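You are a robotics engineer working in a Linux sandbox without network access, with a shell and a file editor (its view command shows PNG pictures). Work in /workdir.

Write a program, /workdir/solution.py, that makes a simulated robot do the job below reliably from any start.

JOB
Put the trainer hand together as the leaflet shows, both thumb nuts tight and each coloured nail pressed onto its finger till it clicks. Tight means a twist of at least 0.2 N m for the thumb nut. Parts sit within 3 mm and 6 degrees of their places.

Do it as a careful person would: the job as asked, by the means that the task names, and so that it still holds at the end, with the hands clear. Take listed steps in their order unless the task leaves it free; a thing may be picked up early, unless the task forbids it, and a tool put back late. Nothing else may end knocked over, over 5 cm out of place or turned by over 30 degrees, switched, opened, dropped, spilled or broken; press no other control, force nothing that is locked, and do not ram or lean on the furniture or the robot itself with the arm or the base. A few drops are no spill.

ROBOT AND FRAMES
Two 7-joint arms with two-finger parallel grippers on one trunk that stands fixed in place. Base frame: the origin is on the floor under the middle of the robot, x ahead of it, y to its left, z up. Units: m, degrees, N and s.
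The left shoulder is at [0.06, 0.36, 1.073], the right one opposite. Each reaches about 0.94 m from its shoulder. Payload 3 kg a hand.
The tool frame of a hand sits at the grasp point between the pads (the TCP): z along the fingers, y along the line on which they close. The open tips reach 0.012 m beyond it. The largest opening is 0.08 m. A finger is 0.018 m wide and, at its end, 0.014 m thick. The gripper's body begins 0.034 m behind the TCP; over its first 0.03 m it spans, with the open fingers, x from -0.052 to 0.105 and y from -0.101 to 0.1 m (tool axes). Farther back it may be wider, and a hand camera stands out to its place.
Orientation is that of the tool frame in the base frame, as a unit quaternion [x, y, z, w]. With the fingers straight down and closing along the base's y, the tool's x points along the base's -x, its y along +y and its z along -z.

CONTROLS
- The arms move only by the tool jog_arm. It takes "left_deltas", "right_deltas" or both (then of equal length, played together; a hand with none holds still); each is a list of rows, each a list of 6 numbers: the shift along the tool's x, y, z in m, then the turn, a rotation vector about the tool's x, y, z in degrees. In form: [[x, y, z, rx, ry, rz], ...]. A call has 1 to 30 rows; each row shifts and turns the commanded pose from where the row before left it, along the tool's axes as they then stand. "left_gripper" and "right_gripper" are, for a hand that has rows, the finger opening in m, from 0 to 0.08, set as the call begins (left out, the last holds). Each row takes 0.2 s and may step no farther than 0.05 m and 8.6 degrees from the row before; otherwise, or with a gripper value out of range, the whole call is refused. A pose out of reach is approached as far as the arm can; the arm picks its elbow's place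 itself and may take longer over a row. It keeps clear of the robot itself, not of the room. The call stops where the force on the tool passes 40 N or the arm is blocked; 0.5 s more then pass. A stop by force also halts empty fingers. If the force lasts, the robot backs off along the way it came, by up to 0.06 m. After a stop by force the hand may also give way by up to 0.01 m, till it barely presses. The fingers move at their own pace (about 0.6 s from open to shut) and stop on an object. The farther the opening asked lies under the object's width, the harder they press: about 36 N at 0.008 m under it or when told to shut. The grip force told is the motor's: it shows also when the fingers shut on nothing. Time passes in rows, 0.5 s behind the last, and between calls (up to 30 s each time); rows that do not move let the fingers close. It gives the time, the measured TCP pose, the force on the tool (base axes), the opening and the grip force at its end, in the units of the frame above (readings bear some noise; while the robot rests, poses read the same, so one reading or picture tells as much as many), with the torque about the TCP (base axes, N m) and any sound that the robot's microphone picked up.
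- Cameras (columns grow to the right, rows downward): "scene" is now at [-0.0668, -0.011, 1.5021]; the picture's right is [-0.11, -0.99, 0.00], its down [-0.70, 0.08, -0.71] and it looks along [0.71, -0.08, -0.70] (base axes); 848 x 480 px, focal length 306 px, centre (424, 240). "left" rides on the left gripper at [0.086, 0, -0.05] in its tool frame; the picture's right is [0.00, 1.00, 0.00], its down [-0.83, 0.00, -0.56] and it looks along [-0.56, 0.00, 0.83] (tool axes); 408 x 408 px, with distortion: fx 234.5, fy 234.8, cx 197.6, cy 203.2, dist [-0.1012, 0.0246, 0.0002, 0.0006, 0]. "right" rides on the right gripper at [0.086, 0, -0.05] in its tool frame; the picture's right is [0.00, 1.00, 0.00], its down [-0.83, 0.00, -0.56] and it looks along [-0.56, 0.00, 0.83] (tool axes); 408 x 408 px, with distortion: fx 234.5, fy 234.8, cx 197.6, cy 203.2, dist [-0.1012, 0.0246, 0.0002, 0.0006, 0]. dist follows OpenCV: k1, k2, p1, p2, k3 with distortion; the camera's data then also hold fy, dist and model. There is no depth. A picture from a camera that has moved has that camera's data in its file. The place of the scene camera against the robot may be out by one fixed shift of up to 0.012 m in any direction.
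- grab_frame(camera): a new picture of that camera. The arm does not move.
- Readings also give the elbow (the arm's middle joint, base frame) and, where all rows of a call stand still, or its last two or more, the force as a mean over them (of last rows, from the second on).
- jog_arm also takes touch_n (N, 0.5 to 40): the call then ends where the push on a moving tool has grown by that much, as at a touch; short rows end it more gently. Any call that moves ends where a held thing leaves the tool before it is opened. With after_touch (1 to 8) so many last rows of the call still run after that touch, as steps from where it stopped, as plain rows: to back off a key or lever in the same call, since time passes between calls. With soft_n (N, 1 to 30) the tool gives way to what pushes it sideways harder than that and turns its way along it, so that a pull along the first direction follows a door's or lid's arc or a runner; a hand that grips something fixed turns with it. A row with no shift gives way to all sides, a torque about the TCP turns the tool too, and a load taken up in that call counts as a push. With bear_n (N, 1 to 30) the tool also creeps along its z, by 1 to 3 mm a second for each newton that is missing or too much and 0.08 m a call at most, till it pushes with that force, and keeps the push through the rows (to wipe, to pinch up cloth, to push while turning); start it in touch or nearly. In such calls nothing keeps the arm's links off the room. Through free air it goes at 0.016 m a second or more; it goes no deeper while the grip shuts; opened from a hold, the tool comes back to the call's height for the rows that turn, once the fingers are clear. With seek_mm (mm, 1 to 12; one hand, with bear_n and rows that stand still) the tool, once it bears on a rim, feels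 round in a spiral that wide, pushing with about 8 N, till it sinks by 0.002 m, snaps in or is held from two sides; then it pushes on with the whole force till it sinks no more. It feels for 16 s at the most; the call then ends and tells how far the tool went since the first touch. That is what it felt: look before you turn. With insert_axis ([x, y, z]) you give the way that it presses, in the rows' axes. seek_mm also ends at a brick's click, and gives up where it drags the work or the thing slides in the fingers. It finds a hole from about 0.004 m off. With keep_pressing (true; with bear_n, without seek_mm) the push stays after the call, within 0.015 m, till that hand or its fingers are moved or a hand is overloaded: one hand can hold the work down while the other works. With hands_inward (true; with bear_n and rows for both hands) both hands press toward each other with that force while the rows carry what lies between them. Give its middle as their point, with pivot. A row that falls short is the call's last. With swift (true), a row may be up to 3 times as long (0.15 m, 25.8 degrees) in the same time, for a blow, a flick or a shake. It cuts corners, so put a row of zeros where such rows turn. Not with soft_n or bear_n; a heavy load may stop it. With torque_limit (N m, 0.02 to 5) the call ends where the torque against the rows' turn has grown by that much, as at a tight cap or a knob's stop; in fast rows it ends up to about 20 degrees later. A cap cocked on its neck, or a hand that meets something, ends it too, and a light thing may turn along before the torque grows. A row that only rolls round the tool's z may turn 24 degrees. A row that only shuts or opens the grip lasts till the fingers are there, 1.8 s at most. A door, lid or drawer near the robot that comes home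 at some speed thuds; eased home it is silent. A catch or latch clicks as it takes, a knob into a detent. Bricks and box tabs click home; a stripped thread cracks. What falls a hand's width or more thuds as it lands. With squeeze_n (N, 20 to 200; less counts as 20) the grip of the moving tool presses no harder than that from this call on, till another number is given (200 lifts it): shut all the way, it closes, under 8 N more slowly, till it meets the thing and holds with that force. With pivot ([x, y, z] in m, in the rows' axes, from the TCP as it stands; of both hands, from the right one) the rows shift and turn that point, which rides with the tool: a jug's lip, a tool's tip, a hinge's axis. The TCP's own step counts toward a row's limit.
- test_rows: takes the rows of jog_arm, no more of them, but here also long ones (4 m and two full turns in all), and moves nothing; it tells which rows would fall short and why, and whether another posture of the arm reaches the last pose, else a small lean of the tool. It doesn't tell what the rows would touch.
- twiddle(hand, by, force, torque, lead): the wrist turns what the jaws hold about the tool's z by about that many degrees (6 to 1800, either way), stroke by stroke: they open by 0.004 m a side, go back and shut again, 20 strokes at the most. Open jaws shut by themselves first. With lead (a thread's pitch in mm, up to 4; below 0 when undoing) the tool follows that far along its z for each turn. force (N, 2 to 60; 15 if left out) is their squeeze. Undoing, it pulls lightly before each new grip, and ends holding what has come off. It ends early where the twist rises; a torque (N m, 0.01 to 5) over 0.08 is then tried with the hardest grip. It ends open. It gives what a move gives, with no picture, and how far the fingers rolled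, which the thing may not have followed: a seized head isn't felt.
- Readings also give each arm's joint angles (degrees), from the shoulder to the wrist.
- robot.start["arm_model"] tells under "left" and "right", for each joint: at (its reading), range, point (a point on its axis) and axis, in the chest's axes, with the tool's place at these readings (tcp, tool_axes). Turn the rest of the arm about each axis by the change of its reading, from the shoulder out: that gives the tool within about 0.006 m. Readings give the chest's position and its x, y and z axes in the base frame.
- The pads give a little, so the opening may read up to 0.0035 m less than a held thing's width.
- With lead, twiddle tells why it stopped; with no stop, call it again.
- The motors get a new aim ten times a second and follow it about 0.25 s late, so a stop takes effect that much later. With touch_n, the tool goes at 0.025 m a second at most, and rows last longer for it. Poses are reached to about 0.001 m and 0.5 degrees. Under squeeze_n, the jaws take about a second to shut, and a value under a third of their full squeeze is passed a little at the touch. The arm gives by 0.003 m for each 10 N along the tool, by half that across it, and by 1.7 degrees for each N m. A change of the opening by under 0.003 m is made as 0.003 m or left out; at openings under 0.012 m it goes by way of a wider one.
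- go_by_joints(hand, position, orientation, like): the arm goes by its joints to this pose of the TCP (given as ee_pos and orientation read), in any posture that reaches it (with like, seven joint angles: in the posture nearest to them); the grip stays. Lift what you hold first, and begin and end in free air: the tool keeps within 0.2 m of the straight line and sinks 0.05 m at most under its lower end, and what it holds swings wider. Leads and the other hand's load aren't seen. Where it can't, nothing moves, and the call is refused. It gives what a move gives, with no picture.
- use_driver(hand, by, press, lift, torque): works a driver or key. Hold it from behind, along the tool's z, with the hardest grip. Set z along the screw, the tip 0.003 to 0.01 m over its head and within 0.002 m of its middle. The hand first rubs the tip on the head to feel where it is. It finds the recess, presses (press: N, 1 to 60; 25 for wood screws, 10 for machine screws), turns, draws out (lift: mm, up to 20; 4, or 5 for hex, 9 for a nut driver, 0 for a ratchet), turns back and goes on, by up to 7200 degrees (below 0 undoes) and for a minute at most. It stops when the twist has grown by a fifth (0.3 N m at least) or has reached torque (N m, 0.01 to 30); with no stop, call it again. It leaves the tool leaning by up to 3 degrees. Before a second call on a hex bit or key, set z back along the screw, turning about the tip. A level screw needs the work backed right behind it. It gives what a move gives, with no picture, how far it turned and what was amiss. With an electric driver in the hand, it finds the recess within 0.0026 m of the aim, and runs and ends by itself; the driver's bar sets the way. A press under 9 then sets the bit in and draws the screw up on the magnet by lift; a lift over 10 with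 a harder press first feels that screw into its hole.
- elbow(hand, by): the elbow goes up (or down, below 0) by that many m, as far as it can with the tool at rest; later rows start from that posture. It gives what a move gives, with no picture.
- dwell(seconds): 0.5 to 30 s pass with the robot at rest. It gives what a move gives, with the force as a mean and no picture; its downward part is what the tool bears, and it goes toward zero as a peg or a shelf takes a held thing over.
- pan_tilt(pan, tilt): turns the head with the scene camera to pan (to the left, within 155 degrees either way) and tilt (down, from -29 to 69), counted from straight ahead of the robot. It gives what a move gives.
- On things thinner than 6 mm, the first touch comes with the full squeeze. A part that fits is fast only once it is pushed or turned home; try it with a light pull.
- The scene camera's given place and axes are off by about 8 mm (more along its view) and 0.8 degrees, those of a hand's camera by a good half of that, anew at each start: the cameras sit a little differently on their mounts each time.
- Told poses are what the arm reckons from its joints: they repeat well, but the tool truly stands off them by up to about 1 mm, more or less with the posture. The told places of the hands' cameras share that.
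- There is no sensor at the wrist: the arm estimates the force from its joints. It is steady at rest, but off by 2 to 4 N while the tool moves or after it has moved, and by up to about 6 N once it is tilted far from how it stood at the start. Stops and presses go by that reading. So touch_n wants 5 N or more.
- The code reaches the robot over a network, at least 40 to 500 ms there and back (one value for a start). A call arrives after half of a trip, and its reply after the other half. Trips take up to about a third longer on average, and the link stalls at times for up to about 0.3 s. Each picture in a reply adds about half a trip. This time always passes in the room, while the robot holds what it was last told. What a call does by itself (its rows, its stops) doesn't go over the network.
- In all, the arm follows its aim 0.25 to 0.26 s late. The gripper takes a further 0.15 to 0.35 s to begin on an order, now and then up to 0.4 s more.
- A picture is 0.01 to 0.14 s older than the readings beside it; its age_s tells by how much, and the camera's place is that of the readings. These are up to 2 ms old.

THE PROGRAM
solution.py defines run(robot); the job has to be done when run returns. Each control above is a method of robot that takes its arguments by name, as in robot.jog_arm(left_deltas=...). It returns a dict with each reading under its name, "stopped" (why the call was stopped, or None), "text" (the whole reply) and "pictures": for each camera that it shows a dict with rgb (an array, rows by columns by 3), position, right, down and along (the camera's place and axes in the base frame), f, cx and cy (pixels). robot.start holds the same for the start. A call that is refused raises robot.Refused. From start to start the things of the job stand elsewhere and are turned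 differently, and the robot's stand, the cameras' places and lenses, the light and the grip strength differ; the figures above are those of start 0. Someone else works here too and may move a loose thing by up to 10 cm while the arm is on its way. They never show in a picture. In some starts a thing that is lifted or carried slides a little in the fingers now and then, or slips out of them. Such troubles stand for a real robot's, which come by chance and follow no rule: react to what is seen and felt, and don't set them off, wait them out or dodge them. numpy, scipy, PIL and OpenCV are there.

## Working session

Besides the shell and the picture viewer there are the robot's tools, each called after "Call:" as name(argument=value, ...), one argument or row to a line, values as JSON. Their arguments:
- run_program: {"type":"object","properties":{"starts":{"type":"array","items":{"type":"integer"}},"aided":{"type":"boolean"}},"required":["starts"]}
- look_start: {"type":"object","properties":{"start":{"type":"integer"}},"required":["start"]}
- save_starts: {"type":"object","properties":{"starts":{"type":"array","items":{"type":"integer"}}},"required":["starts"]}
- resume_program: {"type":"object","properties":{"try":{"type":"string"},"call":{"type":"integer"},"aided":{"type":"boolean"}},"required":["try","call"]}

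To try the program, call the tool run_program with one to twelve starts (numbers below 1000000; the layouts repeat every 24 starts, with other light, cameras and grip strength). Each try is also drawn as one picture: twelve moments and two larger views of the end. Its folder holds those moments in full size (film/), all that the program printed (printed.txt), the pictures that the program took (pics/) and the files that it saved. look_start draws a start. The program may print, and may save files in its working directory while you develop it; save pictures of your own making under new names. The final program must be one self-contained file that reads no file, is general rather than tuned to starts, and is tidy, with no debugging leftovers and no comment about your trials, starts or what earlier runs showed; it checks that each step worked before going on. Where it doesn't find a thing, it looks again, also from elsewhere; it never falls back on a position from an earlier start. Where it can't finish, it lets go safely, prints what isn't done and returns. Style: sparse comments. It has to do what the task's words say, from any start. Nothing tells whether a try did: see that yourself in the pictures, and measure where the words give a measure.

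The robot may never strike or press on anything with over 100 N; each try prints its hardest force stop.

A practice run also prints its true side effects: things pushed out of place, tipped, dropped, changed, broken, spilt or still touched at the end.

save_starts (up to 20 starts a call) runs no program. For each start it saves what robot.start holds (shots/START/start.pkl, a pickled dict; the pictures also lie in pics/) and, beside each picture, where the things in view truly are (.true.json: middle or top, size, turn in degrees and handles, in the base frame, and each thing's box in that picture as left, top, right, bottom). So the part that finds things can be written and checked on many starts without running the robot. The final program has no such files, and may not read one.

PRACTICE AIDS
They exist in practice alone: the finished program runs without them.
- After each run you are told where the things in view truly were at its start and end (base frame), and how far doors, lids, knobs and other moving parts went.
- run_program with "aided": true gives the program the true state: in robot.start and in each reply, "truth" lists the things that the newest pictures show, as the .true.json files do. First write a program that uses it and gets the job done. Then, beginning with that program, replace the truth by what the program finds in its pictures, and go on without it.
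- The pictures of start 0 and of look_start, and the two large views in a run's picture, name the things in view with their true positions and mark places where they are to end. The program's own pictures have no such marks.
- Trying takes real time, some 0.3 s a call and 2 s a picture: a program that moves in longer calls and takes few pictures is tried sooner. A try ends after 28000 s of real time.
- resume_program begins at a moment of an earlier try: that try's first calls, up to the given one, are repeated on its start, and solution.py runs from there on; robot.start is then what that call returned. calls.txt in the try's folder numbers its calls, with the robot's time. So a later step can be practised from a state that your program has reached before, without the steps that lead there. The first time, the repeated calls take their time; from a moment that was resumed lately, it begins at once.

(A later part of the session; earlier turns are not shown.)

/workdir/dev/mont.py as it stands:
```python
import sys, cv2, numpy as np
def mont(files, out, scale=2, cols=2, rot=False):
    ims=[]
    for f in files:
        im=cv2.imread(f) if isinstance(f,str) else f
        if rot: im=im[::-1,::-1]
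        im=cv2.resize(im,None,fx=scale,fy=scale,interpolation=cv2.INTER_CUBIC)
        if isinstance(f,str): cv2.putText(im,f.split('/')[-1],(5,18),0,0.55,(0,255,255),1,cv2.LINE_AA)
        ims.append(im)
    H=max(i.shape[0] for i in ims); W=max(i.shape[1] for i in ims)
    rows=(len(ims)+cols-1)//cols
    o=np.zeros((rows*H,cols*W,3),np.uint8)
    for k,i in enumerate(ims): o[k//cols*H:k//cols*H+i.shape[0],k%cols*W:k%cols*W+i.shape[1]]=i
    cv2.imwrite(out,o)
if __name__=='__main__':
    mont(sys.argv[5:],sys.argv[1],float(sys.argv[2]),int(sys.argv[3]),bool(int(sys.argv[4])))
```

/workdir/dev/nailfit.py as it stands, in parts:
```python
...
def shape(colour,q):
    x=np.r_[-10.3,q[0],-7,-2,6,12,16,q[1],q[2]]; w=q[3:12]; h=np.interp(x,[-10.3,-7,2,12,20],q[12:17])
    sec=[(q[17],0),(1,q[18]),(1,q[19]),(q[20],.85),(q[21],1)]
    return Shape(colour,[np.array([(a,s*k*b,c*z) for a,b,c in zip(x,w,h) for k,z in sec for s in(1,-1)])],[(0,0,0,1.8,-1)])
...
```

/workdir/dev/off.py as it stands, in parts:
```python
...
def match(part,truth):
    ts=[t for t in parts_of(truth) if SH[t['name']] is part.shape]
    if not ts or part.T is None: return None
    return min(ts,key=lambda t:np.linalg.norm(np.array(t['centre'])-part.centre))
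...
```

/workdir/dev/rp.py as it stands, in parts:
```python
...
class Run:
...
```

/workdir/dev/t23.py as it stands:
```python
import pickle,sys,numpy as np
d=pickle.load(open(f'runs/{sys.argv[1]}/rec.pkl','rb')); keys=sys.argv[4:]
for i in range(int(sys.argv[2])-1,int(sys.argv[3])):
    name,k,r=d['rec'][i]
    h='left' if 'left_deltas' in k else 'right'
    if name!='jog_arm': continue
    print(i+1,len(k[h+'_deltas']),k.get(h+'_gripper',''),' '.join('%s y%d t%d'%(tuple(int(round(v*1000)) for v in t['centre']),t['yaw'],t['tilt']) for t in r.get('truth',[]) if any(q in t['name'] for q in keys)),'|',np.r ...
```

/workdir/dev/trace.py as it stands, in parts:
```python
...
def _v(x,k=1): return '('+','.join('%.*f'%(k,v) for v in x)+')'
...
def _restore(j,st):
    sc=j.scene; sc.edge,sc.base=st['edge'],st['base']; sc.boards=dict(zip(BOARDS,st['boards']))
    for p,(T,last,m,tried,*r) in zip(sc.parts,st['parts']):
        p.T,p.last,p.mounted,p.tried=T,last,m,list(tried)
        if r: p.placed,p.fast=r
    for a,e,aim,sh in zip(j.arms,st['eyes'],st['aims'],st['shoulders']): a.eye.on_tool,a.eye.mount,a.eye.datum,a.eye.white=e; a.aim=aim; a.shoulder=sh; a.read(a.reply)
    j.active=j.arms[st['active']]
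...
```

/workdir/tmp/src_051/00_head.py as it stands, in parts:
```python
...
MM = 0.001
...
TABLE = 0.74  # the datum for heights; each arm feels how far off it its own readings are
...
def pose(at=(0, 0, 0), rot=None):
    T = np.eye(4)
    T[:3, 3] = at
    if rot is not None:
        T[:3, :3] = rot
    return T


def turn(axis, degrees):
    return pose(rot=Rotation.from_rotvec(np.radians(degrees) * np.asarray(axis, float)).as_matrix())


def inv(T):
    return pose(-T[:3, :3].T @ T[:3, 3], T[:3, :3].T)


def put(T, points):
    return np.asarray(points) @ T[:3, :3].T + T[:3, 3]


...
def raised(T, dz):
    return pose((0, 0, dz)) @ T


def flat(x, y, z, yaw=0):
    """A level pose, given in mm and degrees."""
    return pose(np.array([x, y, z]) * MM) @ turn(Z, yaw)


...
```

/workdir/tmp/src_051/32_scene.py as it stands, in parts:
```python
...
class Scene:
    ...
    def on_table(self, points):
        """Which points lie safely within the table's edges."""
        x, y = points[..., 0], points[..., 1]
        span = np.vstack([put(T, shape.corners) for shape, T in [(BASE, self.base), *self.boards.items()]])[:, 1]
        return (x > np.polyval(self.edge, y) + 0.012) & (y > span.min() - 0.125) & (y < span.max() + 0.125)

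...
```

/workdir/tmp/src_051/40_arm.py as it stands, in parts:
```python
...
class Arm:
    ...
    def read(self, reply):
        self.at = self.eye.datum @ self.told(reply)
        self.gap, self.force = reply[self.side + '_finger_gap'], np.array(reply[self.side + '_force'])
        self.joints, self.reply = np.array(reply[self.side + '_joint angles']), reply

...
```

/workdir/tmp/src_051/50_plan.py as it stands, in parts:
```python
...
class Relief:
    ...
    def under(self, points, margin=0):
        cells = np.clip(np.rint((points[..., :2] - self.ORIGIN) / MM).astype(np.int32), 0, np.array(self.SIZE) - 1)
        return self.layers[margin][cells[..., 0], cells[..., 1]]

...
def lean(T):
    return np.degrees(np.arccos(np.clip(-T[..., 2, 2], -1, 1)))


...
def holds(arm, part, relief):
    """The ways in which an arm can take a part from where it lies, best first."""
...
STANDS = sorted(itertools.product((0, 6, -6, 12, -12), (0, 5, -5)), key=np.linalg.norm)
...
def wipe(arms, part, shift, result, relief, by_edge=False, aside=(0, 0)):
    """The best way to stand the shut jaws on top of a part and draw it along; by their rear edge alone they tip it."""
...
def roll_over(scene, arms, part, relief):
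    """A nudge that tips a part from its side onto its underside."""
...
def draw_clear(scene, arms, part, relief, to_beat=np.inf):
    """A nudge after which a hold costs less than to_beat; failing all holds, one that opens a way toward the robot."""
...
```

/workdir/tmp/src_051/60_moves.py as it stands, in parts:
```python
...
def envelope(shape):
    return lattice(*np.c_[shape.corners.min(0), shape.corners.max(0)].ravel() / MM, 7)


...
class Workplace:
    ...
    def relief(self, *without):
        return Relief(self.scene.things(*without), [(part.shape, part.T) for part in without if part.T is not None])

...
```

```bash
cd /workdir; cat dev/t43.py; python3 dev/t43.py 2>&1 | tail -40 | cut -c1-220; grep -l "draw_clear" dev/t*.py; cat dev/t31.py | head -40
```

```text
# slips per carry
import glob,sys,re,numpy as np
from collections import defaultdict
S=defaultdict(lambda:[0,0,0]); 
for d in sorted(sum([glob.glob(f'/workdir/runs/{a}_start*') for a in sys.argv[1:]],[])):
    cur=None; ev=[]
    for l in open(d+'/trace.txt'):
        m=re.search(r'pick (.*) [lr] G\((.*?),(.*?),(.*?)\) lean(\d+)/(\d+)',l)
        if m:
            k=m[1].split()[-1].replace('thumb','finger')
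            if k=='nail': k+=' z%s'%('>=12' if int(m[4])>=12 else '10' if int(m[4])>=10 else '<=9' if int(m[4])>0 else 'inv')
            cur=k; S[k][0]+=1
        if cur and re.search(r'bring !! .*slipped',l): S[cur][1]+=1; ev.append('%s OUT@%s'%(cur,l.split()[0])); cur=None
        m=re.search(r'look_in_hand .*moved\((.*?)\)\((.*?)\)',l)
        if m and cur:
            t,r=(np.array(x.split(','),float) for x in m.groups())
            if np.linalg.norm(t)>2.5 or np.linalg.norm(r)>6: S[cur][2]+=1; ev.append('%s slid%.0f/%.0f'%(cur,np.linalg.norm(t),np.linalg.norm(r)))
    if ev: print(d.split('/')[-1],ev)
for k,v in sorted(S.items()): print(k,v)
dev/t10.py
dev/t15.py
dev/t32.py
dev/t39.py
exec(open('/workdir/dev/rp.py').read())
rng=np.random.default_rng(0); rows=[]
def fit_all(sc,views,sigma):
    return Fit([(s,T) for s,T in sc.assembly() if s not in NAILS.values()],sc.base,views,sigma,CLOSE,[(s,sc.base@T) for s,T in sc.assembly() if s in NAILS.values()]+sc.loose())
for d in sorted(sum([glob.glob(f'/workdir/runs/{a}_start*') for a in sys.argv[1:]],[])):
    R=Run(d.split('/')[-1]); j=R.job; sc=j.scene
    ev=sorted((float(l.split('score')[1][:4]),int(l.split()[0])) for l in open(d+'/trace.txt') if 'track_base' in l and 'score' in l)
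    for s,n in ev[:2]+[ev[len(ev)//3]]:
        sts=[x for x in R.states if x[2]>=n]
        if not sts: continue
        _restore(j,sts[0][3]); base=sc.base; R.state(n-1); sc.base=base
        views=[R.view(k) for k in [k for k in R.shots if k<=n][-2:]]; sg=sigmas((4,4,.2),(.03,.03,2)); r=[]
        for f in (lambda:sc.fit_base(views,sg,sc.loose()),lambda:fit_all(sc,views,sg)):
            sc.base=base; t=time.time(); g=f(); t=time.time()-t; w=[]; rr=np.random.default_rng(n)
            for dist in (8,12,25):
                sc.base=pose(dist*MM*turn(Z,rr.uniform(0,360))[:3,0])@base; h=f(); w.append(h.score if apart(h.T,g.T)[0]>.002 else 0)
            r+=[g.score,max(w),t]
        rows.append(r)
    print(d.split('/')[-1],np.round(rows[-3:],2)[:,[0,1,3,4]].tolist())
A=np.array(rows); print(A.min(0).round(2),A.mean(0).round(2),A.max(0).round(2))
```

```bash
cd /workdir; cat dev/t39.py; python3 dev/t43.py 039 049 051 | cut -c1-200; for d in runs/{039,043,049,051}_start*; do awk -v d=$d '/bring !! .*slipped/{f=1} f&&/inspect .* True/{print d, $0; f=0}' $d/trace.txt; done | cut -c1-170
```

```text
# coverage: random nail poses on the base plate near the finger tips
exec(open('/workdir/dev/rp.py').read())
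rng=np.random.default_rng(1); from collections import Counter; cnt=Counter()
for name in ('043_start9',):
  R=Run(name)
  for part in ('purple nail','blue nail','teal nail','red nail','yellow nail'):
    st=[s for s in R.states if s[0]=='bring' and s[1]==part][0]; _restore(R.job,st[3]); p=R.part(part); j=R.job; sc=j.scene; k=0; out=[]
    crad=Relief([(BASE,sc.base)])
    while k<12:
        o=(rng.uniform(-5,30),rng.uniform(-30,30))
        T=levelled(sc.base@p.seat@flat(*o,0,rng.uniform(0,360)),TABLE+.014)@pose(-p.shape.centre*(1,1,0))
        if crad.under(put(T,envelope(p.shape))).max()>TABLE+.016: continue
        k+=1; p.T=T; rel=j.relief(p)
        r='hold' if any(holds(a,p,rel) for a in j.arms) else 'wipe0' if wipe(j.arms,p,np.zeros(3),T,rel) else 'wipe' if draw_clear(sc,j.arms,p,rel) else 'NONE'
        cnt[r]+=1
        if r=='NONE': out.append(_v(o,0)+'%.0f'%heading((inv(sc.base@p.seat)@T)[:3,0]))
    print(part,out)
print(cnt)
039_start1 ['finger slid7/4']
039_start10 ['finger slid2/6', 'nail z<=9 OUT@525']
039_start18 ['cushion slid7/9']
039_start21 ['cuff slid6/19']
039_start22 ['cuff slid5/15']
039_start64 ['finger slid2/6']
049_start100 ['cuff OUT@300', 'nail z>=12 OUT@495', 'nail z>=12 OUT@667']
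049_start103 ['nail z>=12 OUT@601']
049_start104 ['cuff slid5/14']
049_start106 ['nut OUT@336', 'nail z>=12 OUT@593']
049_start96 ['palm slid16/2', 'finger slid3/2']
049_start98 ['finger slid3/2']
049_start99 ['cuff slid5/15']
051_start110 ['back slid3/3', 'cuff slid4/4', 'nut OUT@349', 'nut slid2/19']
051_start111 ['cuff slid6/23', 'cuff slid4/15', 'nut OUT@427']
051_start112 ['cuff slid5/15']
051_start113 ['finger OUT@164']
051_start115 ['finger slid2/18', 'finger OUT@207', 'cuff OUT@367', 'nut OUT@472']
051_start116 ['back slid3/3', 'nut OUT@354']
051_start117 ['finger slid4/2', 'cuff slid6/19', 'nut OUT@399']
051_start118 ['cuff slid4/14']
back [34, 0, 2]
cuff [42, 2, 10]
cushion [59, 0, 1]
finger [196, 2, 7]
nail z10 [11, 0, 0]
nail z<=9 [46, 1, 0]
nail z>=12 [132, 4, 0]
nail zinv [5, 0, 0]
nut [75, 6, 1]
palm [35, 0, 1]
runs/039_start10  534  1285  inspect red nail True score0.80 n163 area339 err(-1.1,0.3,0.6) yaw177.0 tilt 176/179 at(759,-285,752) gap0.13
runs/043_start12  160   290  inspect little finger True score0.75 n358 area1065 err(-0.8,0.2,-0.6) yaw-90.4 tilt 88/90 at(766,-257,756) gap0.23
runs/043_start12  277   487  inspect index finger True score0.88 n390 area1447 err(0.4,-0.3,-1.0) yaw0.2 tilt 0/0 at(816,-212,762) gap0.48
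runs/043_start12  416   693  inspect front nut True score0.80 n223 area458 err(-1.1,-0.3,0.8) yaw0.0 tilt 2/0 at(685,263,757) gap0.43
runs/043_start14   84   140  inspect cushion True score0.94 n454 area5183 err(0.3,-0.4,-0.6) yaw0.2 tilt 0/0 at(777,5,758) gap0.04
runs/043_start14  276   412  inspect ring finger True score0.90 n389 area1424 err(-0.5,-0.5,-1.3) yaw-0.2 tilt 0/0 at(751,-216,746) gap0.51
runs/043_start17  154   272  inspect thumb True score0.84 n372 area1295 err(-0.1,-0.4,-1.0) yaw0.2 tilt 1/0 at(606,-148,747) gap0.36
runs/043_start3  323   554  inspect ring finger True score0.77 n250 area791 err(1.4,-0.6,-1.6) yaw-6.6 tilt 148/32 at(631,-87,779)
runs/043_start3  386   642  inspect middle finger True score0.90 n446 area1661 err(0.8,0.3,-1.3) yaw0.6 tilt 3/0 at(637,-256,746) gap0.46
runs/043_start9  222   352  inspect index finger True score0.91 n393 area1386 err(0.2,0.3,-1.0) yaw0.2 tilt 9/8 at(778,-387,752) gap0.45
runs/049_start100  309   413  inspect cuff True score0.90 n375 area1721 err(0.9,-0.1,0.0) yaw-0.3 tilt 179/180 at(744,268,758) gap0.65
runs/049_start100  504  1006  inspect blue nail True score0.92 n159 area352  at(778,-403,751) gap0.32
runs/049_start100  676  1230  inspect yellow nail True score0.93 n143 area314 err(-0.3,-0.1,-0.1) yaw179.9 tilt 178/179 at(747,-182,743) gap0.27
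runs/049_start103  610  1132  inspect yellow nail True score0.95 n166 area366 err(-0.7,-0.2,0.2) yaw-179.8 tilt 179/179 at(708,-305,751) gap0.30
runs/049_start106  345   506  inspect front nut True score0.80 n224 area422 err(-1.0,0.1,1.1) yaw0.0 tilt 1/0 at(730,239,758) gap0.46
runs/049_start106  602  1165  inspect yellow nail True score0.95 n159 area358 err(-0.0,0.5,-0.2) yaw179.1 tilt 178/179 at(746,-268,751) gap0.26
runs/051_start110  401   578  inspect front nut True score0.54 n223 area426 err(0.0,-0.4,0.5) yaw0.0 tilt 144/46 at(663,308,750) gap0.28
runs/051_start111  437   824  inspect rear nut True score0.83 n206 area460 err(130.1,29.2,-56.6) yaw0.0 tilt 178/0 at(838,6,745) gap0.32
runs/051_start113  174   292  inspect little finger True score0.76 n358 area1065 err(-0.8,-0.6,-0.6) yaw-90.4 tilt 88/90 at(639,-286,748) gap0.35
runs/051_start115  217   359  inspect middle finger True score0.90 n442 area1708 err(0.3,-0.5,-0.9) yaw0.1 tilt 2/0 at(583,-123,747) gap0.45
runs/051_start115  376   565  inspect cuff True score0.91 n362 area1709 err(0.2,0.3,0.0) yaw-0.1 tilt 180/180 at(629,163,750) gap0.64
runs/051_start115  481   894  inspect rear nut True score0.68 n170 area308 err(-0.8,0.1,0.5) yaw0.0 tilt 94/90 at(691,422,752) gap0.19
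runs/051_start116  363   518  inspect front nut True score0.88 n222 area497 err(0.1,-0.3,1.0) yaw0.0 tilt 1/0 at(651,285,758) gap0.49
runs/051_start117  408   638  inspect front nut True score0.86 n224 area466 err(-0.7,0.6,1.0) yaw0.0 tilt 1/0 at(678,252,758) gap0.45
```

```bash
cd /workdir; cat > dev/t48.py <<'E'
# coverage: random resting poses all over the table
exec(open('/workdir/dev/rp.py').read())
from collections import Counter
rng=np.random.default_rng(int(sys.argv[2])); cnt=Counter(); fails=[]; N=int(sys.argv[1])
def cases():
  for name in ('051_start108','051_start109','051_start112','051_start116'):
    R=Run(name)
    for part in ('rear nut','cuff','ring finger','red nail'):
        st=[s for s in R.states if s[0]=='bring' and s[1]==part][0]; _restore(R.job,st[3]); p=R.part(part); j=R.job; sc=j.scene; k=0
        p.T=None; ground=j.relief()
        while k<N:
            rest=rng.choice(p.shape.rests)
            T=flat(rng.uniform(570,870),rng.normal(sc.base[1,3]/MM,170),0,rng.uniform(0,360))@turn(X,rest)@pose(-p.shape.centre)
            pts=put(T,envelope(p.shape)); h=ground.under(pts)
            if np.ptp(h)>.001 or h.max()>TABLE+.016 or not sc.on_table(pts).all(): continue
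            k+=1; p.T=raised(T,h.max()-pts[:,2].min()); yield name,j,p,rest
t0=time.time()
for name,j,p,rest in cases():
    rel=j.relief(p); sc=j.scene
    r='hold' if any(holds(a,p,rel) for a in j.arms) else 'roll' if roll_over(sc,j.arms,p,rel) else 'wipe' if draw_clear(sc,j.arms,p,rel) else 'NONE'
    cnt[p.name,r]+=1
    if r=='NONE': print(name,p.name,rest,_v(p.centre/MM,0),'base',_v(put(inv(sc.base),p.centre)/MM,0),'stands',sum(1 for a in STANDS if wipe(j.arms,p,np.zeros(3),p.T,rel,aside=a)),flush=True)
print(sorted(cnt.items()),time.time()-t0)
E
timeout 550 python3 dev/t48.py 25 1
```

```text
051_start108 rear nut 180 (861,-38,745) base (16,151,5) stands 0
051_start108 rear nut 0 (828,-20,749) base (-0,118,9) stands 0
051_start108 rear nut 0 (821,17,749) base (-37,109,9) stands 0
051_start108 rear nut 90 (818,-36,753) base (15,108,13) stands 2
051_start108 rear nut 180 (807,-47,745) base (27,98,5) stands 0
051_start108 rear nut 180 (866,19,745) base (-41,155,5) stands 0
051_start108 rear nut 180 (842,10,745) base (-32,130,5) stands 0
051_start108 rear nut 0 (870,-9,749) base (-13,159,9) stands 0
051_start108 rear nut 0 (812,-2,749) base (-18,101,9) stands 0
051_start108 cuff 90 (859,-11,754) base (-11,148,14) stands 1
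051_start108 cuff 90 (848,-11,754) base (-11,137,14) stands 0
051_start108 ring finger 90 (844,-10,749) base (-10,134,9) stands 0
051_start108 ring finger -90 (862,7,749) base (-27,151,9) stands 0
051_start108 red nail -90 (829,-53,748) base (33,120,8) stands 0
051_start108 red nail -90 (856,13,748) base (-35,145,8) stands 0
051_start108 red nail 180 (846,-26,743) base (5,137,3) stands 0
051_start108 red nail 0 (859,-22,743) base (1,150,3) stands 0
051_start109 rear nut 0 (826,49,749) base (-36,121,9) stands 0
051_start109 rear nut 90 (581,11,767) base (8,-124,27) stands 10
051_start109 rear nut 180 (847,40,745) base (-26,142,5) stands 0
051_start109 ring finger 180 (817,-3,747) base (18,111,7) stands 2
051_start109 ring finger -90 (846,-7,749) base (22,140,9) stands 2
051_start109 red nail 0 (826,-8,743) base (21,122,3) stands 0
051_start109 red nail 180 (856,27,743) base (-14,150,3) stands 0
051_start112 rear nut 90 (845,6,753) base (-38,132,13) stands 0
051_start112 cuff 180 (866,-33,750) base (-1,155,10) stands 3
051_start112 ring finger -90 (864,4,749) base (-38,149,9) stands 0
051_start112 ring finger 0 (848,-5,747) base (-27,135,7) stands 0
051_start112 red nail 0 (851,-41,743) base (6,142,3) stands 0
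051_start112 red nail 90 (833,-58,748) base (25,126,8) stands 0
051_start116 rear nut 0 (852,-73,749) base (37,124,9) stands 0
051_start116 cuff 90 (849,-26,754) base (-9,129,14) stands 0
051_start116 cuff 90 (840,-65,754) base (27,112,14) stands 3
051_start116 ring finger 180 (859,-25,747) base (-7,139,7) stands 0
051_start116 red nail 180 (857,-86,743) base (50,124,3) stands 0
[(('cuff', 'NONE'), 5), (('cuff', 'hold'), 70), (('cuff', 'roll'), 14), (('cuff', 'wipe'), 11), (('rear nut', 'NONE'), 14), (('rear nut', 'hold'), 78), (('rear nut', 'roll'), 1), (('rear nut', 'wipe'), 7), (('red nail', 'NONE'), 9), (('red nail', 'hold'), 69), (('red nail', 'roll'), 2), (('red nail', 'wipe'), 20), (('ring finger', 'NONE'), 7), (('ring finger', 'hold'), 75), (('ring finger', 'roll'), 5), (('ring finger', 'wipe'), 13)] 401.9197299480438
```

```bash
cd /workdir; awk '$1>=450 && $1<=470' runs/051_start118/trace.txt | cut -c1-220; grep -n "thumb\|purple" runs/051_start118/trace.txt | cut -c1-220; cat dev/fin.py; python3 dev/fin.py 051 | cut -c1-250
```

```text
 452   974   track_base True score0.56 n1644 err(1.0,-0.2,0.0) yaw0.4 tilt 0/0
 452   974   track_host True v2 score0.63 n185 d(0.9,-0.1,0.5)-0.7 err(0.5,0.3,-1.4) yaw0.2 tilt 0/1
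 452   974  inspect purple nail True err(0.3,0.3,-0.9) yaw-0.7 tilt 1/1 seat(0.7,2.1,1.4,3.0) rel(-0.7,0.2,2.1)(-1.1,0.8,-0.9) TRUE(-0.7,0.1,1.6) y0 t1
 459   985   ~ jog_arm {} row 3 (left hand): the force on the tool passed its limit at 40 N (the readings are from after the stop) HEARD snap F (1,-0,3) z66.0 gap8.0 []
 460   987  press_home True
 464   990   track_base True score0.56 n1652 err(0.7,-0.7,0.0) yaw0.3 tilt 0/0
 464   990   track_host True v2 score0.65 n185 d(-0.8,-0.5,-0.0)-1.2 err(0.6,-1.1,-2.4) yaw-1.0 tilt 0/2
 464   990  inspect purple nail True err(0.5,-0.9,-1.4) yaw-0.7 tilt 1/2 seat(0.9,2.6,1.1,2.1) rel(-0.5,0.7,2.5)(-0.4,-1.0,-0.6) TRUE(-0.7,0.2,1.6) y-1 t2 fast
 464   990 mount blue nail
 469   998  inspect blue nail True score0.90 n118 area315  at(694,-350,763) gap0.31
36: 108   183 mount thumb
37: 113   191  inspect thumb True score0.89 n363 area1346 err(0.2,0.3,-1.5) yaw-0.3 tilt 2/0 at(640,-358,746) gap0.38
39: 117   195   pick thumb r G(32,0,21) lean2/0 open12 room0.3 c10.0
47: 138   227  inspect thumb True score0.71 n301 area992 err(0.5,0.3,-0.2) yaw-0.0 tilt 3/0 seat(0.6,-0.3,3.1,1.1)
96: 251   379  inspect thumb True score0.71 n305 area997 err(0.4,0.5,-0.5) yaw-0.3 tilt 3/0 seat(1.7,-0.3,3.4,0.5)
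165: 397   908 mount purple nail
166: 401   912  inspect purple nail True score0.91 n118 area311 err(-0.7,-0.8,0.2) yaw-0.6 tilt 2/0 at(693,-301,763) gap0.29
167: 401   912   pick purple nail r G(2,0,12) lean2/0 open12 room11.4 c2.4
176: 421   938  inspect purple nail True err(0.8,0.8,-1.0) yaw0.6 tilt 2/1 seat(1.0,2.1,2.3,6.8) rel(-0.9,0.5,2.0)(-2.2,-0.9,-6.8) TRUE(-0.7,0.2,1.6) y-8 t1
178: 426   948   pick purple nail l G(2,0,12) lean2/0 open12 room2.7 c0.9
187: 452   974  inspect purple nail True err(0.3,0.3,-0.9) yaw-0.7 tilt 1/1 seat(0.7,2.1,1.4,3.0) rel(-0.7,0.2,2.1)(-1.1,0.8,-0.9) TRUE(-0.7,0.1,1.6) y0 t1
192: 464   990  inspect purple nail True err(0.5,-0.9,-1.4) yaw-0.7 tilt 1/2 seat(0.9,2.6,1.1,2.1) rel(-0.5,0.7,2.5)(-0.4,-1.0,-0.6) TRUE(-0.7,0.2,1.6) y-1 t2 fast
266: 645  1200  inspect purple nail True err(0.6,0.3,-0.5) yaw0.3 tilt 2/1 seat(1.0,0.6,1.9,4.0) rel(-0.9,0.2,0.6)(-1.9,0.1,0.4) TRUE(-0.7,0.1,-0.4) y0 t1 fast
280: 665  1219  inspect thumb True score0.82 n172 area480 err(0.7,0.6,-0.6) yaw-0.9 tilt 13/1 seat(3.2,1.6,13.0,2.8)
# true seat errors over time (aided runs): python3 dev/fin.py RUN
exec(open('/workdir/dev/rp.py').read())
def eye_err(truth):
    b=[t for t in truth if t['name']=='trainer hand base']
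    if not b: return {}
    B=true_pose(b[0]); out={}
    for p in PARTS:
        for t in truth:
            if _SH.get(t['name']) is p.shape:
                c=put(inv(B@p.seat),t['centre'])+np.array(_ORIG[t['name']])*MM
                if np.linalg.norm(c[:2])<.012 and abs(c[2])<.009:
                    O=inv(B@p.seat)@true_pose(t); dy=wrap(heading(O[:3,0])); dy=0 if p.shape is NUT else wrap(2*dy)/2 if p.shape is CUFF else dy
                    out[p.name]=(np.linalg.norm(c[:2])/MM,c[2]/MM,dy,t['tilt'],np.linalg.norm(O[:2,3])/MM if p.shape is not CUFF else 0)
    return out
PARTS=Scene().parts
if __name__=='__main__':
  for d in sorted(glob.glob(f'/workdir/runs/{sys.argv[1]}_start*'),key=lambda d:int(d.split('start')[1])):
    rec=pickle.load(open(d+'/rec.pkl','rb'))['rec']; last={}; ev=[]
    for i,(n,k,r) in enumerate(rec):
        if n=='grab_frame' and r.get('truth'):
            for name,e in eye_err(r['truth']).items():
                if 'finger' in name or name=='thumb':
                    off=e[4]>3.6
                    if name in last and (last[name][4]>3.6)!=off and e[3]<4 and abs(e[1])<1.5: ev.append('%s %s@%d'%(name[:5],'OFF' if off else 'on',i+1))
                    if e[3]>=4 or abs(e[1])>=1.5: continue
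                last[name]=e
    worst=max(last.items(),key=lambda x:x[1][0])
    print(d.split('/')[-1],len(last),'worst %s %.1f'%(worst[0],worst[1][0]),'| bad:',[(n,*[round(float(v),1) for v in e]) for n,e in last.items() if e[0]>2.6 or abs(e[1])>1.8 or abs(e[2])>4.5 or e[4]>3.6],ev)
051_start108 15 worst yellow nail 3.0 | bad: [('teal nail', 1.6, 0.4, -5.0, 0.0, 1.4), ('yellow nail', 3.0, 0.4, 3.0, 0.0, 3.0)] []
051_start109 15 worst teal nail 2.9 | bad: [('index finger', 2.6, -0.2, -1.0, 0.0, 2.3), ('teal nail', 2.9, 0.4, -0.0, 0.0, 2.9), ('red nail', 2.8, 0.4, -1.0, 0.0, 2.8)] []
051_start110 15 worst purple nail 3.2 | bad: [('middle finger', 2.6, -0.2, -0.0, 0.0, 2.6), ('purple nail', 3.2, 0.4, -4.0, 0.0, 2.9), ('teal nail', 2.9, 0.4, -0.0, 0.0, 2.9), ('red nail', 2.8, 0.4, -1.0, 0.0, 2.8)] []
051_start111 10 worst ring finger 3.0 | bad: [('little finger', 2.7, -0.2, 1.0, 0.0, 2.4), ('ring finger', 3.0, -0.2, 0.0, 0.0, 3.0), ('cuff', 3.0, 1.5, 0.0, 0.0, 0.0)] []
051_start112 15 worst red nail 3.4 | bad: [('back', 2.7, 0.5, 0.0, 0.0, 2.7), ('teal nail', 2.9, 0.4, -2.0, 0.0, 2.8), ('red nail', 3.4, 0.4, -2.0, 0.0, 3.2)] []
051_start113 6 worst little finger 2.1 | bad: [] []
051_start114 16 worst yellow nail 2.6 | bad: [('yellow nail', 2.6, 0.4, 4.0, 0.0, 2.5)] []
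051_start115 16 worst blue nail 2.4 | bad: [] []
051_start116 15 worst yellow nail 3.6 | bad: [('little finger', 3.0, -0.2, 0.0, 0.0, 3.0), ('middle finger', 2.7, -0.2, -0.0, 0.0, 2.7), ('ring finger', 2.7, -0.2, 2.0, 0.0, 2.8), ('red nail', 3.3, 0.4, -2.0, 0.0, 3.2), ('yellow nail', 3.6, 0.4, -1.0
051_start117 15 worst teal nail 3.9 | bad: [('palm', 2.6, 0.3, 0.0, 0.0, 2.6), ('thumb', 2.7, -0.2, 1.0, 0.0, 3.2), ('little finger', 3.1, -0.2, 1.0, 0.0, 3.2), ('middle finger', 3.5, -0.2, -0.0, 0.0, 3.5), ('index finger', 2.6, -0.2, 0.0, 0.0, 2.6),
051_start118 16 worst thumb 3.4 | bad: [('thumb', 3.4, 0.8, 4.0, 1.0, 5.5), ('little finger', 2.9, -0.2, -2.0, 0.0, 3.4), ('teal nail', 2.6, 0.4, -1.0, 0.0, 2.6), ('yellow nail', 2.8, 0.4, -2.0, 0.0, 2.8)] ['thumb OFF@419']Traceback (most recent call last):
  File "/workdir/dev/fin.py", line 27, in <module>
    worst=max(last.items(),key=lambda x:x[1][0])
ValueError: max() iterable argument is empty
```

```bash
cd /workdir; awk '$1>=397 && $1<=452' runs/051_start118/trace.txt | cut -c1-220; python3 dev/t23.py 051_start118 405 464 'trainer thumb' purple | cut -c1-200;  awk '$1>=640' runs/051_start118/trace.txt | cut -c1-220
```

```text
 397   908   track_base True score0.59 n1086 err(1.1,-0.1,0.0) yaw0.7 tilt 0/0
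 397   908  inspect rear nut True score0.60 n219 area205 err(0.1,0.3,0.5) yaw0.0 tilt 2/0 seat(0.9,1.6,1.9,0.6)
 397   908 mount purple nail
 401   912  inspect purple nail True score0.91 n118 area311 err(-0.7,-0.8,0.2) yaw-0.6 tilt 2/0 at(693,-301,763) gap0.29
 401   912   pick purple nail r G(2,0,12) lean2/0 open12 room11.4 c2.4
 405   919    grasp look score0.84 n141 corr(0.5,0.1,-0.0)
 408   923    grasp gap14.8 F(1,-1,2)
 409   925   place lift6.3 lean0 play6 c3.5
 414   930     look_in_hand score0.42/0.45/0.45 n31 moved(0.0,0.0,0.0)(0.0,0.0,0.0) err(-0.1,0.3,0.3) yaw0.4 tilt 0/2
 414   930     track_host True v2 score0.74 n337 d(-0.2,0.1,-1.2)-0.9 err(-0.0,0.1,-1.0) yaw0.3 tilt 0/0
 415   932    poise off(-0.1,-0.0,-0.7) miss(-0.2,0.3)
 421   938   track_base True score0.44 n1033 err(1.3,0.4,0.0) yaw0.7 tilt 0/0
 421   938   track_host True v2 score0.64 n211 d(0.7,-1.2,0.6)4.2 err(0.8,1.1,-1.5) yaw-0.6 tilt 0/1
 421   938  inspect purple nail True err(0.8,0.8,-1.0) yaw0.6 tilt 2/1 seat(1.0,2.1,2.3,6.8) rel(-0.9,0.5,2.0)(-2.2,-0.9,-6.8) TRUE(-0.7,0.2,1.6) y-8 t1
 426   948   track_base True score0.60 n2249 err(0.2,0.1,0.0) yaw0.4 tilt 0/0
 426   948   pick purple nail l G(2,0,12) lean2/0 open12 room2.7 c0.9
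 431   954    grasp look score0.82 n147 corr(-0.7,-0.4,0.0)
 434   958    grasp gap14.8 F(1,-0,1)
 435   960   place lift6.3 lean0 play6 c1.0
 440   963     look_in_hand score0.53/0.51/0.63 n29 moved(0.1,0.1,-0.1)(-0.0,0.7,0.2) err(0.2,0.2,0.1) yaw0.3 tilt 1/1
 440   963     track_host True v2 score0.79 n272 d(-0.9,0.5,-0.4)0.8 err(0.3,-0.2,-1.9) yaw-0.1 tilt 0/1
 446   969    poise off(0.2,-0.0,-0.6) miss(-0.7,-0.0)
 452   974   track_base True score0.56 n1644 err(1.0,-0.2,0.0) yaw0.4 tilt 0/0
 452   974   track_host True v2 score0.63 n185 d(0.9,-0.1,0.5)-0.7 err(0.5,0.3,-1.4) yaw0.2 tilt 0/1
 452   974  inspect purple nail True err(0.3,0.3,-0.9) yaw-0.7 tilt 1/1 seat(0.7,2.1,1.4,3.0) rel(-0.7,0.2,2.1)(-1.1,0.8,-0.9) TRUE(-0.7,0.1,1.6) y0 t1
406 5  (723, 42, 781) y-162 t0 (694, -300, 763) y-89 t0 | [ 696.  -300.3  779.9] [0.7, -0.4, 0.3] 0.027 
407 3  (723, 42, 781) y-162 t0 (694, -300, 763) y-89 t0 | [ 696.2 -300.5  772.2] [1.0, -1.0, 1.6] 0.027 
408 1 0.0 (723, 42, 781) y-162 t0 (694, -300, 763) y-90 t0 | [ 696.2 -300.5  772.1] [1.1, -1.1, 1.7] 0.0148 
409 4  (723, 42, 781) y-162 t0 (693, -300, 778) y-90 t0 | [ 695.9 -300.4  787. ] [1.3, -0.9, 0.2] 0.0148 
410 2  (723, 42, 781) y-162 t0 (694, -301, 834) y-90 t1 | [ 696.5 -300.7  842.9] [1.4, -1.6, -0.6] 0.0148 
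411 14  (723, 42, 781) y-162 t0 (703, 99, 839) y-161 t2 | [703.4  96.1 848.1] [0.6, -0.6, 1.0] 0.0148 
413 2  (723, 42, 781) y-162 t0 (713, 71, 822) y-161 t2 | [713.8  68.8 831.3] [1.0, -0.5, 1.1] 0.0148 
415 4  (724, 41, 781) y-161 t1 (713, 71, 791) y-162 t2 | [714.3  67.9 800.9] [1.1, -2.0, 1.3] 0.0148 
416 1 0.0212 (725, 43, 782) y-157 t1 (714, 70, 790) y-165 t1 | [714.6  67.7 801.1] [0.2, -1.0, 1.5] 0.0207 
417 2  (725, 43, 782) y-157 t1 (714, 70, 790) y-165 t1 | [715.2  67.8 826.1] [1.0, -1.9, 0.8] 0.0207 
418 10 0.08 (725, 43, 782) y-157 t1 (714, 70, 790) y-165 t1 | [743.4  50.4 852.5] [0.4, -0.7, 0.0] 0.0801 
420 2 0.08 (725, 43, 782) y-157 t1 (714, 70, 790) y-165 t1 | [706.9 107.6 852.7] [1.7, -1.2, 0.1] 0.0801 
422 14  (725, 43, 782) y-157 t1 (714, 70, 790) y-165 t1 | [ 500.  -450.1  981. ] [1.3, -0.7, 0.9] 0.0801 
423 11 0.08 (725, 43, 782) y-157 t1 (714, 70, 790) y-165 t1 | [697.5  37.  878.1] [0.5, -0.6, 0.5] 0.0801 
425 3 0.08 (725, 43, 782) y-157 t1 (714, 70, 790) y-165 t1 | [646.9 -46.6 876.7] [1.2, -0.5, 0.7] 0.0801 
427 8 0.027200000000000002 (725, 43, 782) y-157 t1 (714, 70, 790) y-165 t1 | [735.8  -0.9 839.4] [0.4, -0.7, -0.1] 0.027 
429 1  (725, 43, 782) y-157 t1 (714, 70, 790) y-165 t1 | [ 7.358e+02 -6.000e-01  8.414e+02] [0.2, -1.1, -0.4] 0.027 
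430 4 0.027200000000000002 (725, 43, 782) y-157 t1 (714, 70, 790) y-165 t1 | [714.6  67.9 826.5] [-0.4, -0.9, -0.5] 0.027 
432 5  (725, 43, 782) y-157 t1 (714, 70, 790) y-165 t1 | [714.7  67.9 806. ] [0.2, -1.2, 1.4] 0.027 
433 3  (725, 43, 782) y-157 t1 (714, 70, 790) y-165 t1 | [714.1  68.1 797.2] [0.3, -0.5, 1.0] 0.027 
434 1 0.0 (725, 43, 782) y-157 t1 (714, 70, 790) y-165 t1 | [714.2  68.1 797.6] [0.6, -0.5, 1.3] 0.0148 
435 4  (725, 43, 782) y-157 t1 (714, 70, 805) y-165 t1 | [714.5  68.  813.6] [0.8, -0.9, -0.1] 0.0148 
436 1  (725, 43, 782) y-157 t1 (714, 70, 827) y-166 t1 | [714.1  67.3 834.9] [0.6, -0.2, -0.8] 0.0148 
437 3  (725, 43, 782) y-157 t1 (744, 5, 830) y-158 t1 | [744.8   2.7 838.4] [-0.9, -0.5, 0.3] 0.0148 
439 3  (725, 43, 782) y-157 t1 (713, 71, 821) y-158 t1 | [714.2  69.2 829.4] [0.4, -0.9, -0.2] 0.0148 
441 4  (725, 43, 782) y-157 t1 (714, 71, 793) y-158 t1 | [714.7  68.5 801.5] [0.7, -1.5, 1.5] 0.0148 
442 1  (725, 43, 782) y-157 t1 (714, 71, 793) y-158 t1 | [715.   68.5 801.4] [0.8, -1.3, 1.3] 0.0148 
443 1  (725, 43, 782) y-157 t1 (714, 71, 793) y-158 t1 | [715.   68.5 801.4] [0.8, -1.6, 1.2] 0.0148 
444 1  (725, 43, 782) y-157 t1 (714, 71, 793) y-158 t1 | [715.   68.5 801.4] [0.8, -1.4, 1.2] 0.0148 
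445 1  (725, 43, 782) y-158 t1 (714, 70, 792) y-158 t1 | [715.   67.4 800.3] [0.8, -1.3, 1.1] 0.0148 
446 1  (725, 43, 782) y-158 t1 (714, 70, 792) y-158 t1 | [714.9  68.1 800.5] [1.1, -1.2, 0.6] 0.0148 
447 1 0.0212 (725, 43, 782) y-158 t1 (714, 70, 790) y-158 t1 | [714.9  68.  800.5] [1.2, -1.5, 0.9] 0.0207 
448 2  (725, 43, 782) y-158 t1 (714, 70, 790) y-158 t1 | [715.1  68.4 825.6] [0.2, -0.6, 0.1] 0.0207 
449 6 0.08 (725, 43, 782) y-158 t1 (714, 70, 790) y-158 t1 | [725.9  29.8 846.2] [0.6, -2.1, 0.3] 0.0801 
451 2 0.08 (725, 43, 782) y-158 t1 (714, 70, 790) y-158 t1 | [752.9  91.5 847.1] [-1.5, -1.3, 0.8] 0.0801 
453 9 0.0 (725, 43, 782) y-158 t1 (714, 70, 790) y-158 t1 | [715.6  70.7 815.9] [0.3, -1.3, 0.1] 0.0 
454 4  (725, 43, 782) y-158 t1 (714, 70, 790) y-158 t1 | [715.8  70.7 807.5] [0.8, -0.8, 0.3] 0.0 
455 3  (725, 43, 782) y-158 t1 (714, 70, 790) y-158 t1 | [715.8  70.6 805.1] [1.1, -0.7, 0.8] 0.0 
456 3  (725, 43, 781) y-158 t1 (715, 70, 789) y-158 t0 | [716.1  70.5 804.8] [-0.6, 0.3, 5.7] 0.0 
457 3  (725, 43, 782) y-158 t2 (715, 69, 791) y-158 t1 | [716.1  69.8 806.2] [-0.9, 0.2, 11.3] 0.0 
458 3  (725, 43, 782) y-158 t1 (715, 70, 790) y-159 t1 | [716.2  69.7 805.4] [-3.8, 2.1, 15.1] 0.0 
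459 3  (725, 43, 783) y-158 t2 (714, 70, 791) y-159 t2 | [716.9  70.4 806. ] [1.3, -0.4, 3.3] 0.008 snap
460 3  (725, 43, 783) y-158 t2 (714, 70, 791) y-159 t2 | [714.8  70.3 829.3] [0.4, -0.5, -0.3] 0.0037 
461 7 0.08 (725, 43, 783) y-158 t2 (714, 70, 791) y-159 t2 | [754.1  91.9 849.5] [-0.8, -1.7, -0.1] 0.0797 
463 2 0.08 (725, 43, 783) y-158 t2 (714, 70, 791) y-159 t2 | [726.5  30.8 848.5] [1.0, 0.0, -0.4] 0.0797 
 641  1196   track_base True score0.57 n1641 err(0.6,0.1,0.0) yaw-0.1 tilt 0/0
 641  1196   track_host True v2 score0.61 n173 d(0.3,-0.1,-0.1)0.1 err(-0.0,0.3,-0.0) yaw-0.2 tilt 0/0
 641  1196  inspect yellow nail True err(-0.4,0.3,-0.2) yaw-0.4 tilt 1/0 seat(0.4,0.5,1.2,2.3) rel(-0.4,-0.1,0.5)(-0.4,1.1,-2.2) TRUE(-0.7,-0.3,0.6) y-2 t0 fast
 645  1200   track_base True score0.57 n1000 err(1.0,0.3,0.0) yaw0.4 tilt 0/0
 645  1200   track_host True v2 score0.62 n208 d(0.5,0.3,-0.1)0.8 err(0.7,0.6,-1.5) yaw-0.1 tilt 0/1
 645  1200  inspect purple nail True err(0.6,0.3,-0.5) yaw0.3 tilt 2/1 seat(1.0,0.6,1.9,4.0) rel(-0.9,0.2,0.6)(-1.9,0.1,0.4) TRUE(-0.7,0.1,-0.4) y0 t1 fast
 649  1203   track_base True score0.60 n1586 err(1.1,-0.3,0.0) yaw-0.1 tilt 0/0
 649  1203   track_host True v2 score0.71 n118 d(-0.0,-0.5,0.3)-0.7 err(-0.6,0.2,0.1) yaw-0.2 tilt 0/0
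 649  1203  inspect blue nail True  seat(0.8,0.9,2.5,1.7) rel(-0.8,0.1,0.9)(-2.5,0.7,0.3)
 653  1206   track_base True score0.58 n1447 err(0.5,0.0,0.0) yaw-0.2 tilt 0/0
 653  1206   track_host True v2 score0.70 n218 d(0.3,-0.2,0.1)-0.2 err(-0.7,0.5,-0.2) yaw-0.4 tilt 0/0
 653  1206  inspect teal nail True err(0.1,0.2,-0.2) yaw-0.4 tilt 1/0 seat(1.1,0.7,1.4,1.2) rel(-1.1,0.1,0.7)(0.7,1.3,1.0) TRUE(-0.2,-0.2,0.6) y1 t0 fast
 657  1210   track_base True score0.52 n1689 err(0.7,-0.3,0.0) yaw-0.2 tilt 0/0
 657  1210   track_host True v2 score0.72 n212 d(0.4,-0.3,-0.4)-0.0 err(-0.8,0.6,-0.2) yaw-0.6 tilt 0/0
 657  1210  inspect red nail True err(0.5,0.2,-0.6) yaw1.0 tilt 3/0 seat(1.2,0.3,3.4,3.6) rel(-1.2,0.0,0.2)(3.4,-0.5,3.6) TRUE(0.0,-0.1,0.6) y2 t0 fast
 661  1214   track_base True score0.59 n1632 err(0.7,-0.3,0.0) yaw-0.1 tilt 0/0
 661  1214   track_host True v2 score0.64 n178 d(0.3,-0.1,0.1)-0.1 err(-0.2,0.0,0.1) yaw-0.2 tilt 0/0
 661  1214  inspect yellow nail True err(-0.6,-0.1,0.4) yaw-0.1 tilt 1/0 seat(0.4,1.0,0.6,2.0) rel(-0.4,-0.0,1.0)(-0.3,0.6,-1.9) TRUE(-0.7,-0.3,0.6) y-2 t0 fast
 665  1219   track_base True score0.60 n1369 err(1.5,0.1,0.0) yaw0.3 tilt 0/0
 665  1219  inspect thumb True score0.82 n172 area480 err(0.7,0.6,-0.6) yaw-0.9 tilt 13/1 seat(3.2,1.6,13.0,2.8)
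 669  1222   track_base True score0.59 n1618 err(1.1,-0.2,0.0) yaw-0.1 tilt 0/0
 669  1222  inspect little finger True score0.74 n151 area-51 err(-0.7,0.4,-0.2) yaw-0.3 tilt 7/0 seat(2.0,-0.0,6.8,2.2)
 673  1226   track_base True score0.52 n1654 err(0.8,0.3,0.0) yaw-0.1 tilt 0/0
 673  1226  inspect middle finger True score0.72 n259 area580 err(-0.1,-0.2,1.2) yaw-0.2 tilt 11/0 seat(1.2,1.5,10.8,2.1)
 677  1229   track_base True score0.44 n1803 err(1.1,-0.4,0.0) yaw0.0 tilt 0/0
 677  1229  inspect index finger True score0.80 n206 area498 err(0.1,0.8,-1.5) yaw-0.8 tilt 3/0 seat(1.3,-0.7,2.8,1.9)
 681  1232   track_base True score0.49 n1574 err(1.1,-0.1,0.0) yaw-0.1 tilt 0/0
 681  1232  inspect ring finger True score0.71 n206 area282 err(0.5,0.3,-0.8) yaw-0.3 tilt 1/0 seat(1.4,-0.5,1.1,0.2)
```

```bash
cd /workdir; cat dev/t28.py; cat > dev/t49.py <<'E'
# true height of the nail at release, and its parts
exec(open('/workdir/dev/rp.py').read())
import re
rows=[]
for d in sorted(sum([glob.glob(f'/workdir/runs/{a}_start*') for a in sys.argv[1:]],[])):
    R=Run(d.split('/')[-1]); L=open(d+'/trace.txt').read().split('\n'); cur=None
    for i,l in enumerate(L):
        m=re.search(r'pick (\w+) nail (.) G\(.*,(.*?)\) lean(\d+)',l)
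        if m: cur=m
        m=re.match(r'\s*(\d+).*poise off\((.*?)\)',l)
        if m:
            n=int(m[1]); r=R.rec[n-1][2]; side='left' if 'left_deltas' in R.rec[n-1][1] else 'right'
            t=[t for t in r.get('truth',[]) if t['name']==cur[1]+' trainer nail']
            if not t: continue
            st=[s for s in R.states if s[2]>=n][0]; _restore(R.job,st[3]); p=R.part(cur[1]+' nail')
            h=[x for x in L[:i] if 'look_in_hand' in x][-1]; e=re.search(r'err\(.*?,.*?,(.*?)\)',h)
            nxt=next(x for x in L[i:] if 'inspect' in x); y=re.search(r'TRUE\((.*?)\) y(-?\d+)',nxt)
            ok=bool(y) and np.hypot(*(np.array(y[1].split(','),float)[:2]-(-.4,0)))<1.5
            rows.append((t[0]['centre'][2]/MM-793.9,float(m[2].split(',')[2]),(p.host.placed[2,3]-p.host.drawn[2,3])/MM,-float(e[1]) if e else 0,R.job.arms[side=='right'].eye.datum[2,3]/MM,ok,abs(int(y[2])) if ok else 0))
A=np.array(rows); print(len(A),'cols: true dz, poise, host, -hand err, datum'); print(A.mean(0).round(2),A.std(0).round(2))
print(np.unique(np.round(A[:,0]),return_counts=True))
for name,v in (('no poise',A[:,0]-A[:,1]),('no host',A[:,0]-A[:,2]),('neither',A[:,0]-A[:,1]-A[:,2]),('half host',A[:,0]-A[:,1]-A[:,2]/2)): print(name,v.mean().round(2),v.std().round(2),v.min().round(1),v.max().round(1))
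for z in np.unique(np.round(A[:,0])):
    s=A[np.round(A[:,0])==z]; print(z,len(s),s[:,5].mean().round(2),s[s[:,5]>0,6].mean().round(1),(s[:,6]>4).sum())
E
python3 dev/t49.py 049 051
```

```text
import glob,sys,numpy as np
rows=[]
for f in sorted(sum([glob.glob(f'runs/{a}_start*/drops.txt') for a in sys.argv[1:]],[])):
    for l in open(f):
        w=l.split(); m=[float(x) for x in w[3].split(',')]; o=[float(x) for x in w[5:8]]
        rows.append((f.split('/')[1],w[0],w[1],m,o,float(w[16]) if len(w)>16 else 99,l.strip()))
K=np.array([r[2] for r in rows]); M=np.array([r[3] for r in rows]); O=np.array([r[4] for r in rows]); Y=np.abs([r[5] for r in rows])
def show(l,s): ok=s&(K=='ok'); print('%-16s n%4d miss%3d gone%2d jump%2d  yaw mean %.2f  >4: %.1f%%'%(l,s.sum(),(K[s]=='miss').sum(),(K[s]=='GONE').sum(),(K[s]=='JUMP').sum(),Y[ok].mean(),100*(Y[ok]>4).mean()))
show('all',np.ones(len(K),bool))
for c,n in enumerate(('height','gx','gz','play')):
    for v in np.unique(M[:,c]): show('%s %.1f'%(n,v),M[:,c]==v)
for n,x,e in (('along',O[:,0],(-9,-.8,-.4,0,.4,.8,1.2,9)),('|across|',abs(O[:,1]),(0,.3,.6,.9,9)),('z',O[:,2],(0,3.3,3.8,4.4,5,6,9)),('r',np.hypot(O[:,0],O[:,1]),(0,.4,.7,1,1.3,9))):
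    for a,b in zip(e,e[1:]): show('%s %.1f..%.1f'%(n,a,b),(x>=a)&(x<b))
for r in rows:
    if r[2] in('GONE','JUMP'): print(r[0][4:],r[6][:110])
94 cols: true dz, poise, host, -hand err, datum
[-0.76 -0.06 -0.61  0.01  0.06  0.99  1.45] [0.68 0.36 0.21 0.51 0.28 0.1  1.29]
(array([-3., -2., -1.,  0.,  1.]), array([ 1, 12, 55, 25,  1]))
no poise -0.71 0.53 -2.2 0.4
no host -0.15 0.64 -1.7 1.7
neither -0.1 0.5 -1.4 1.0
half host -0.4 0.51 -1.6 0.7
-3.0 1 1.0 8.0 1
-2.0 12 1.0 0.8 0
-1.0 55 0.98 1.5 0
0.0 25 1.0 1.5 0
1.0 1 1.0 1.0 0
```

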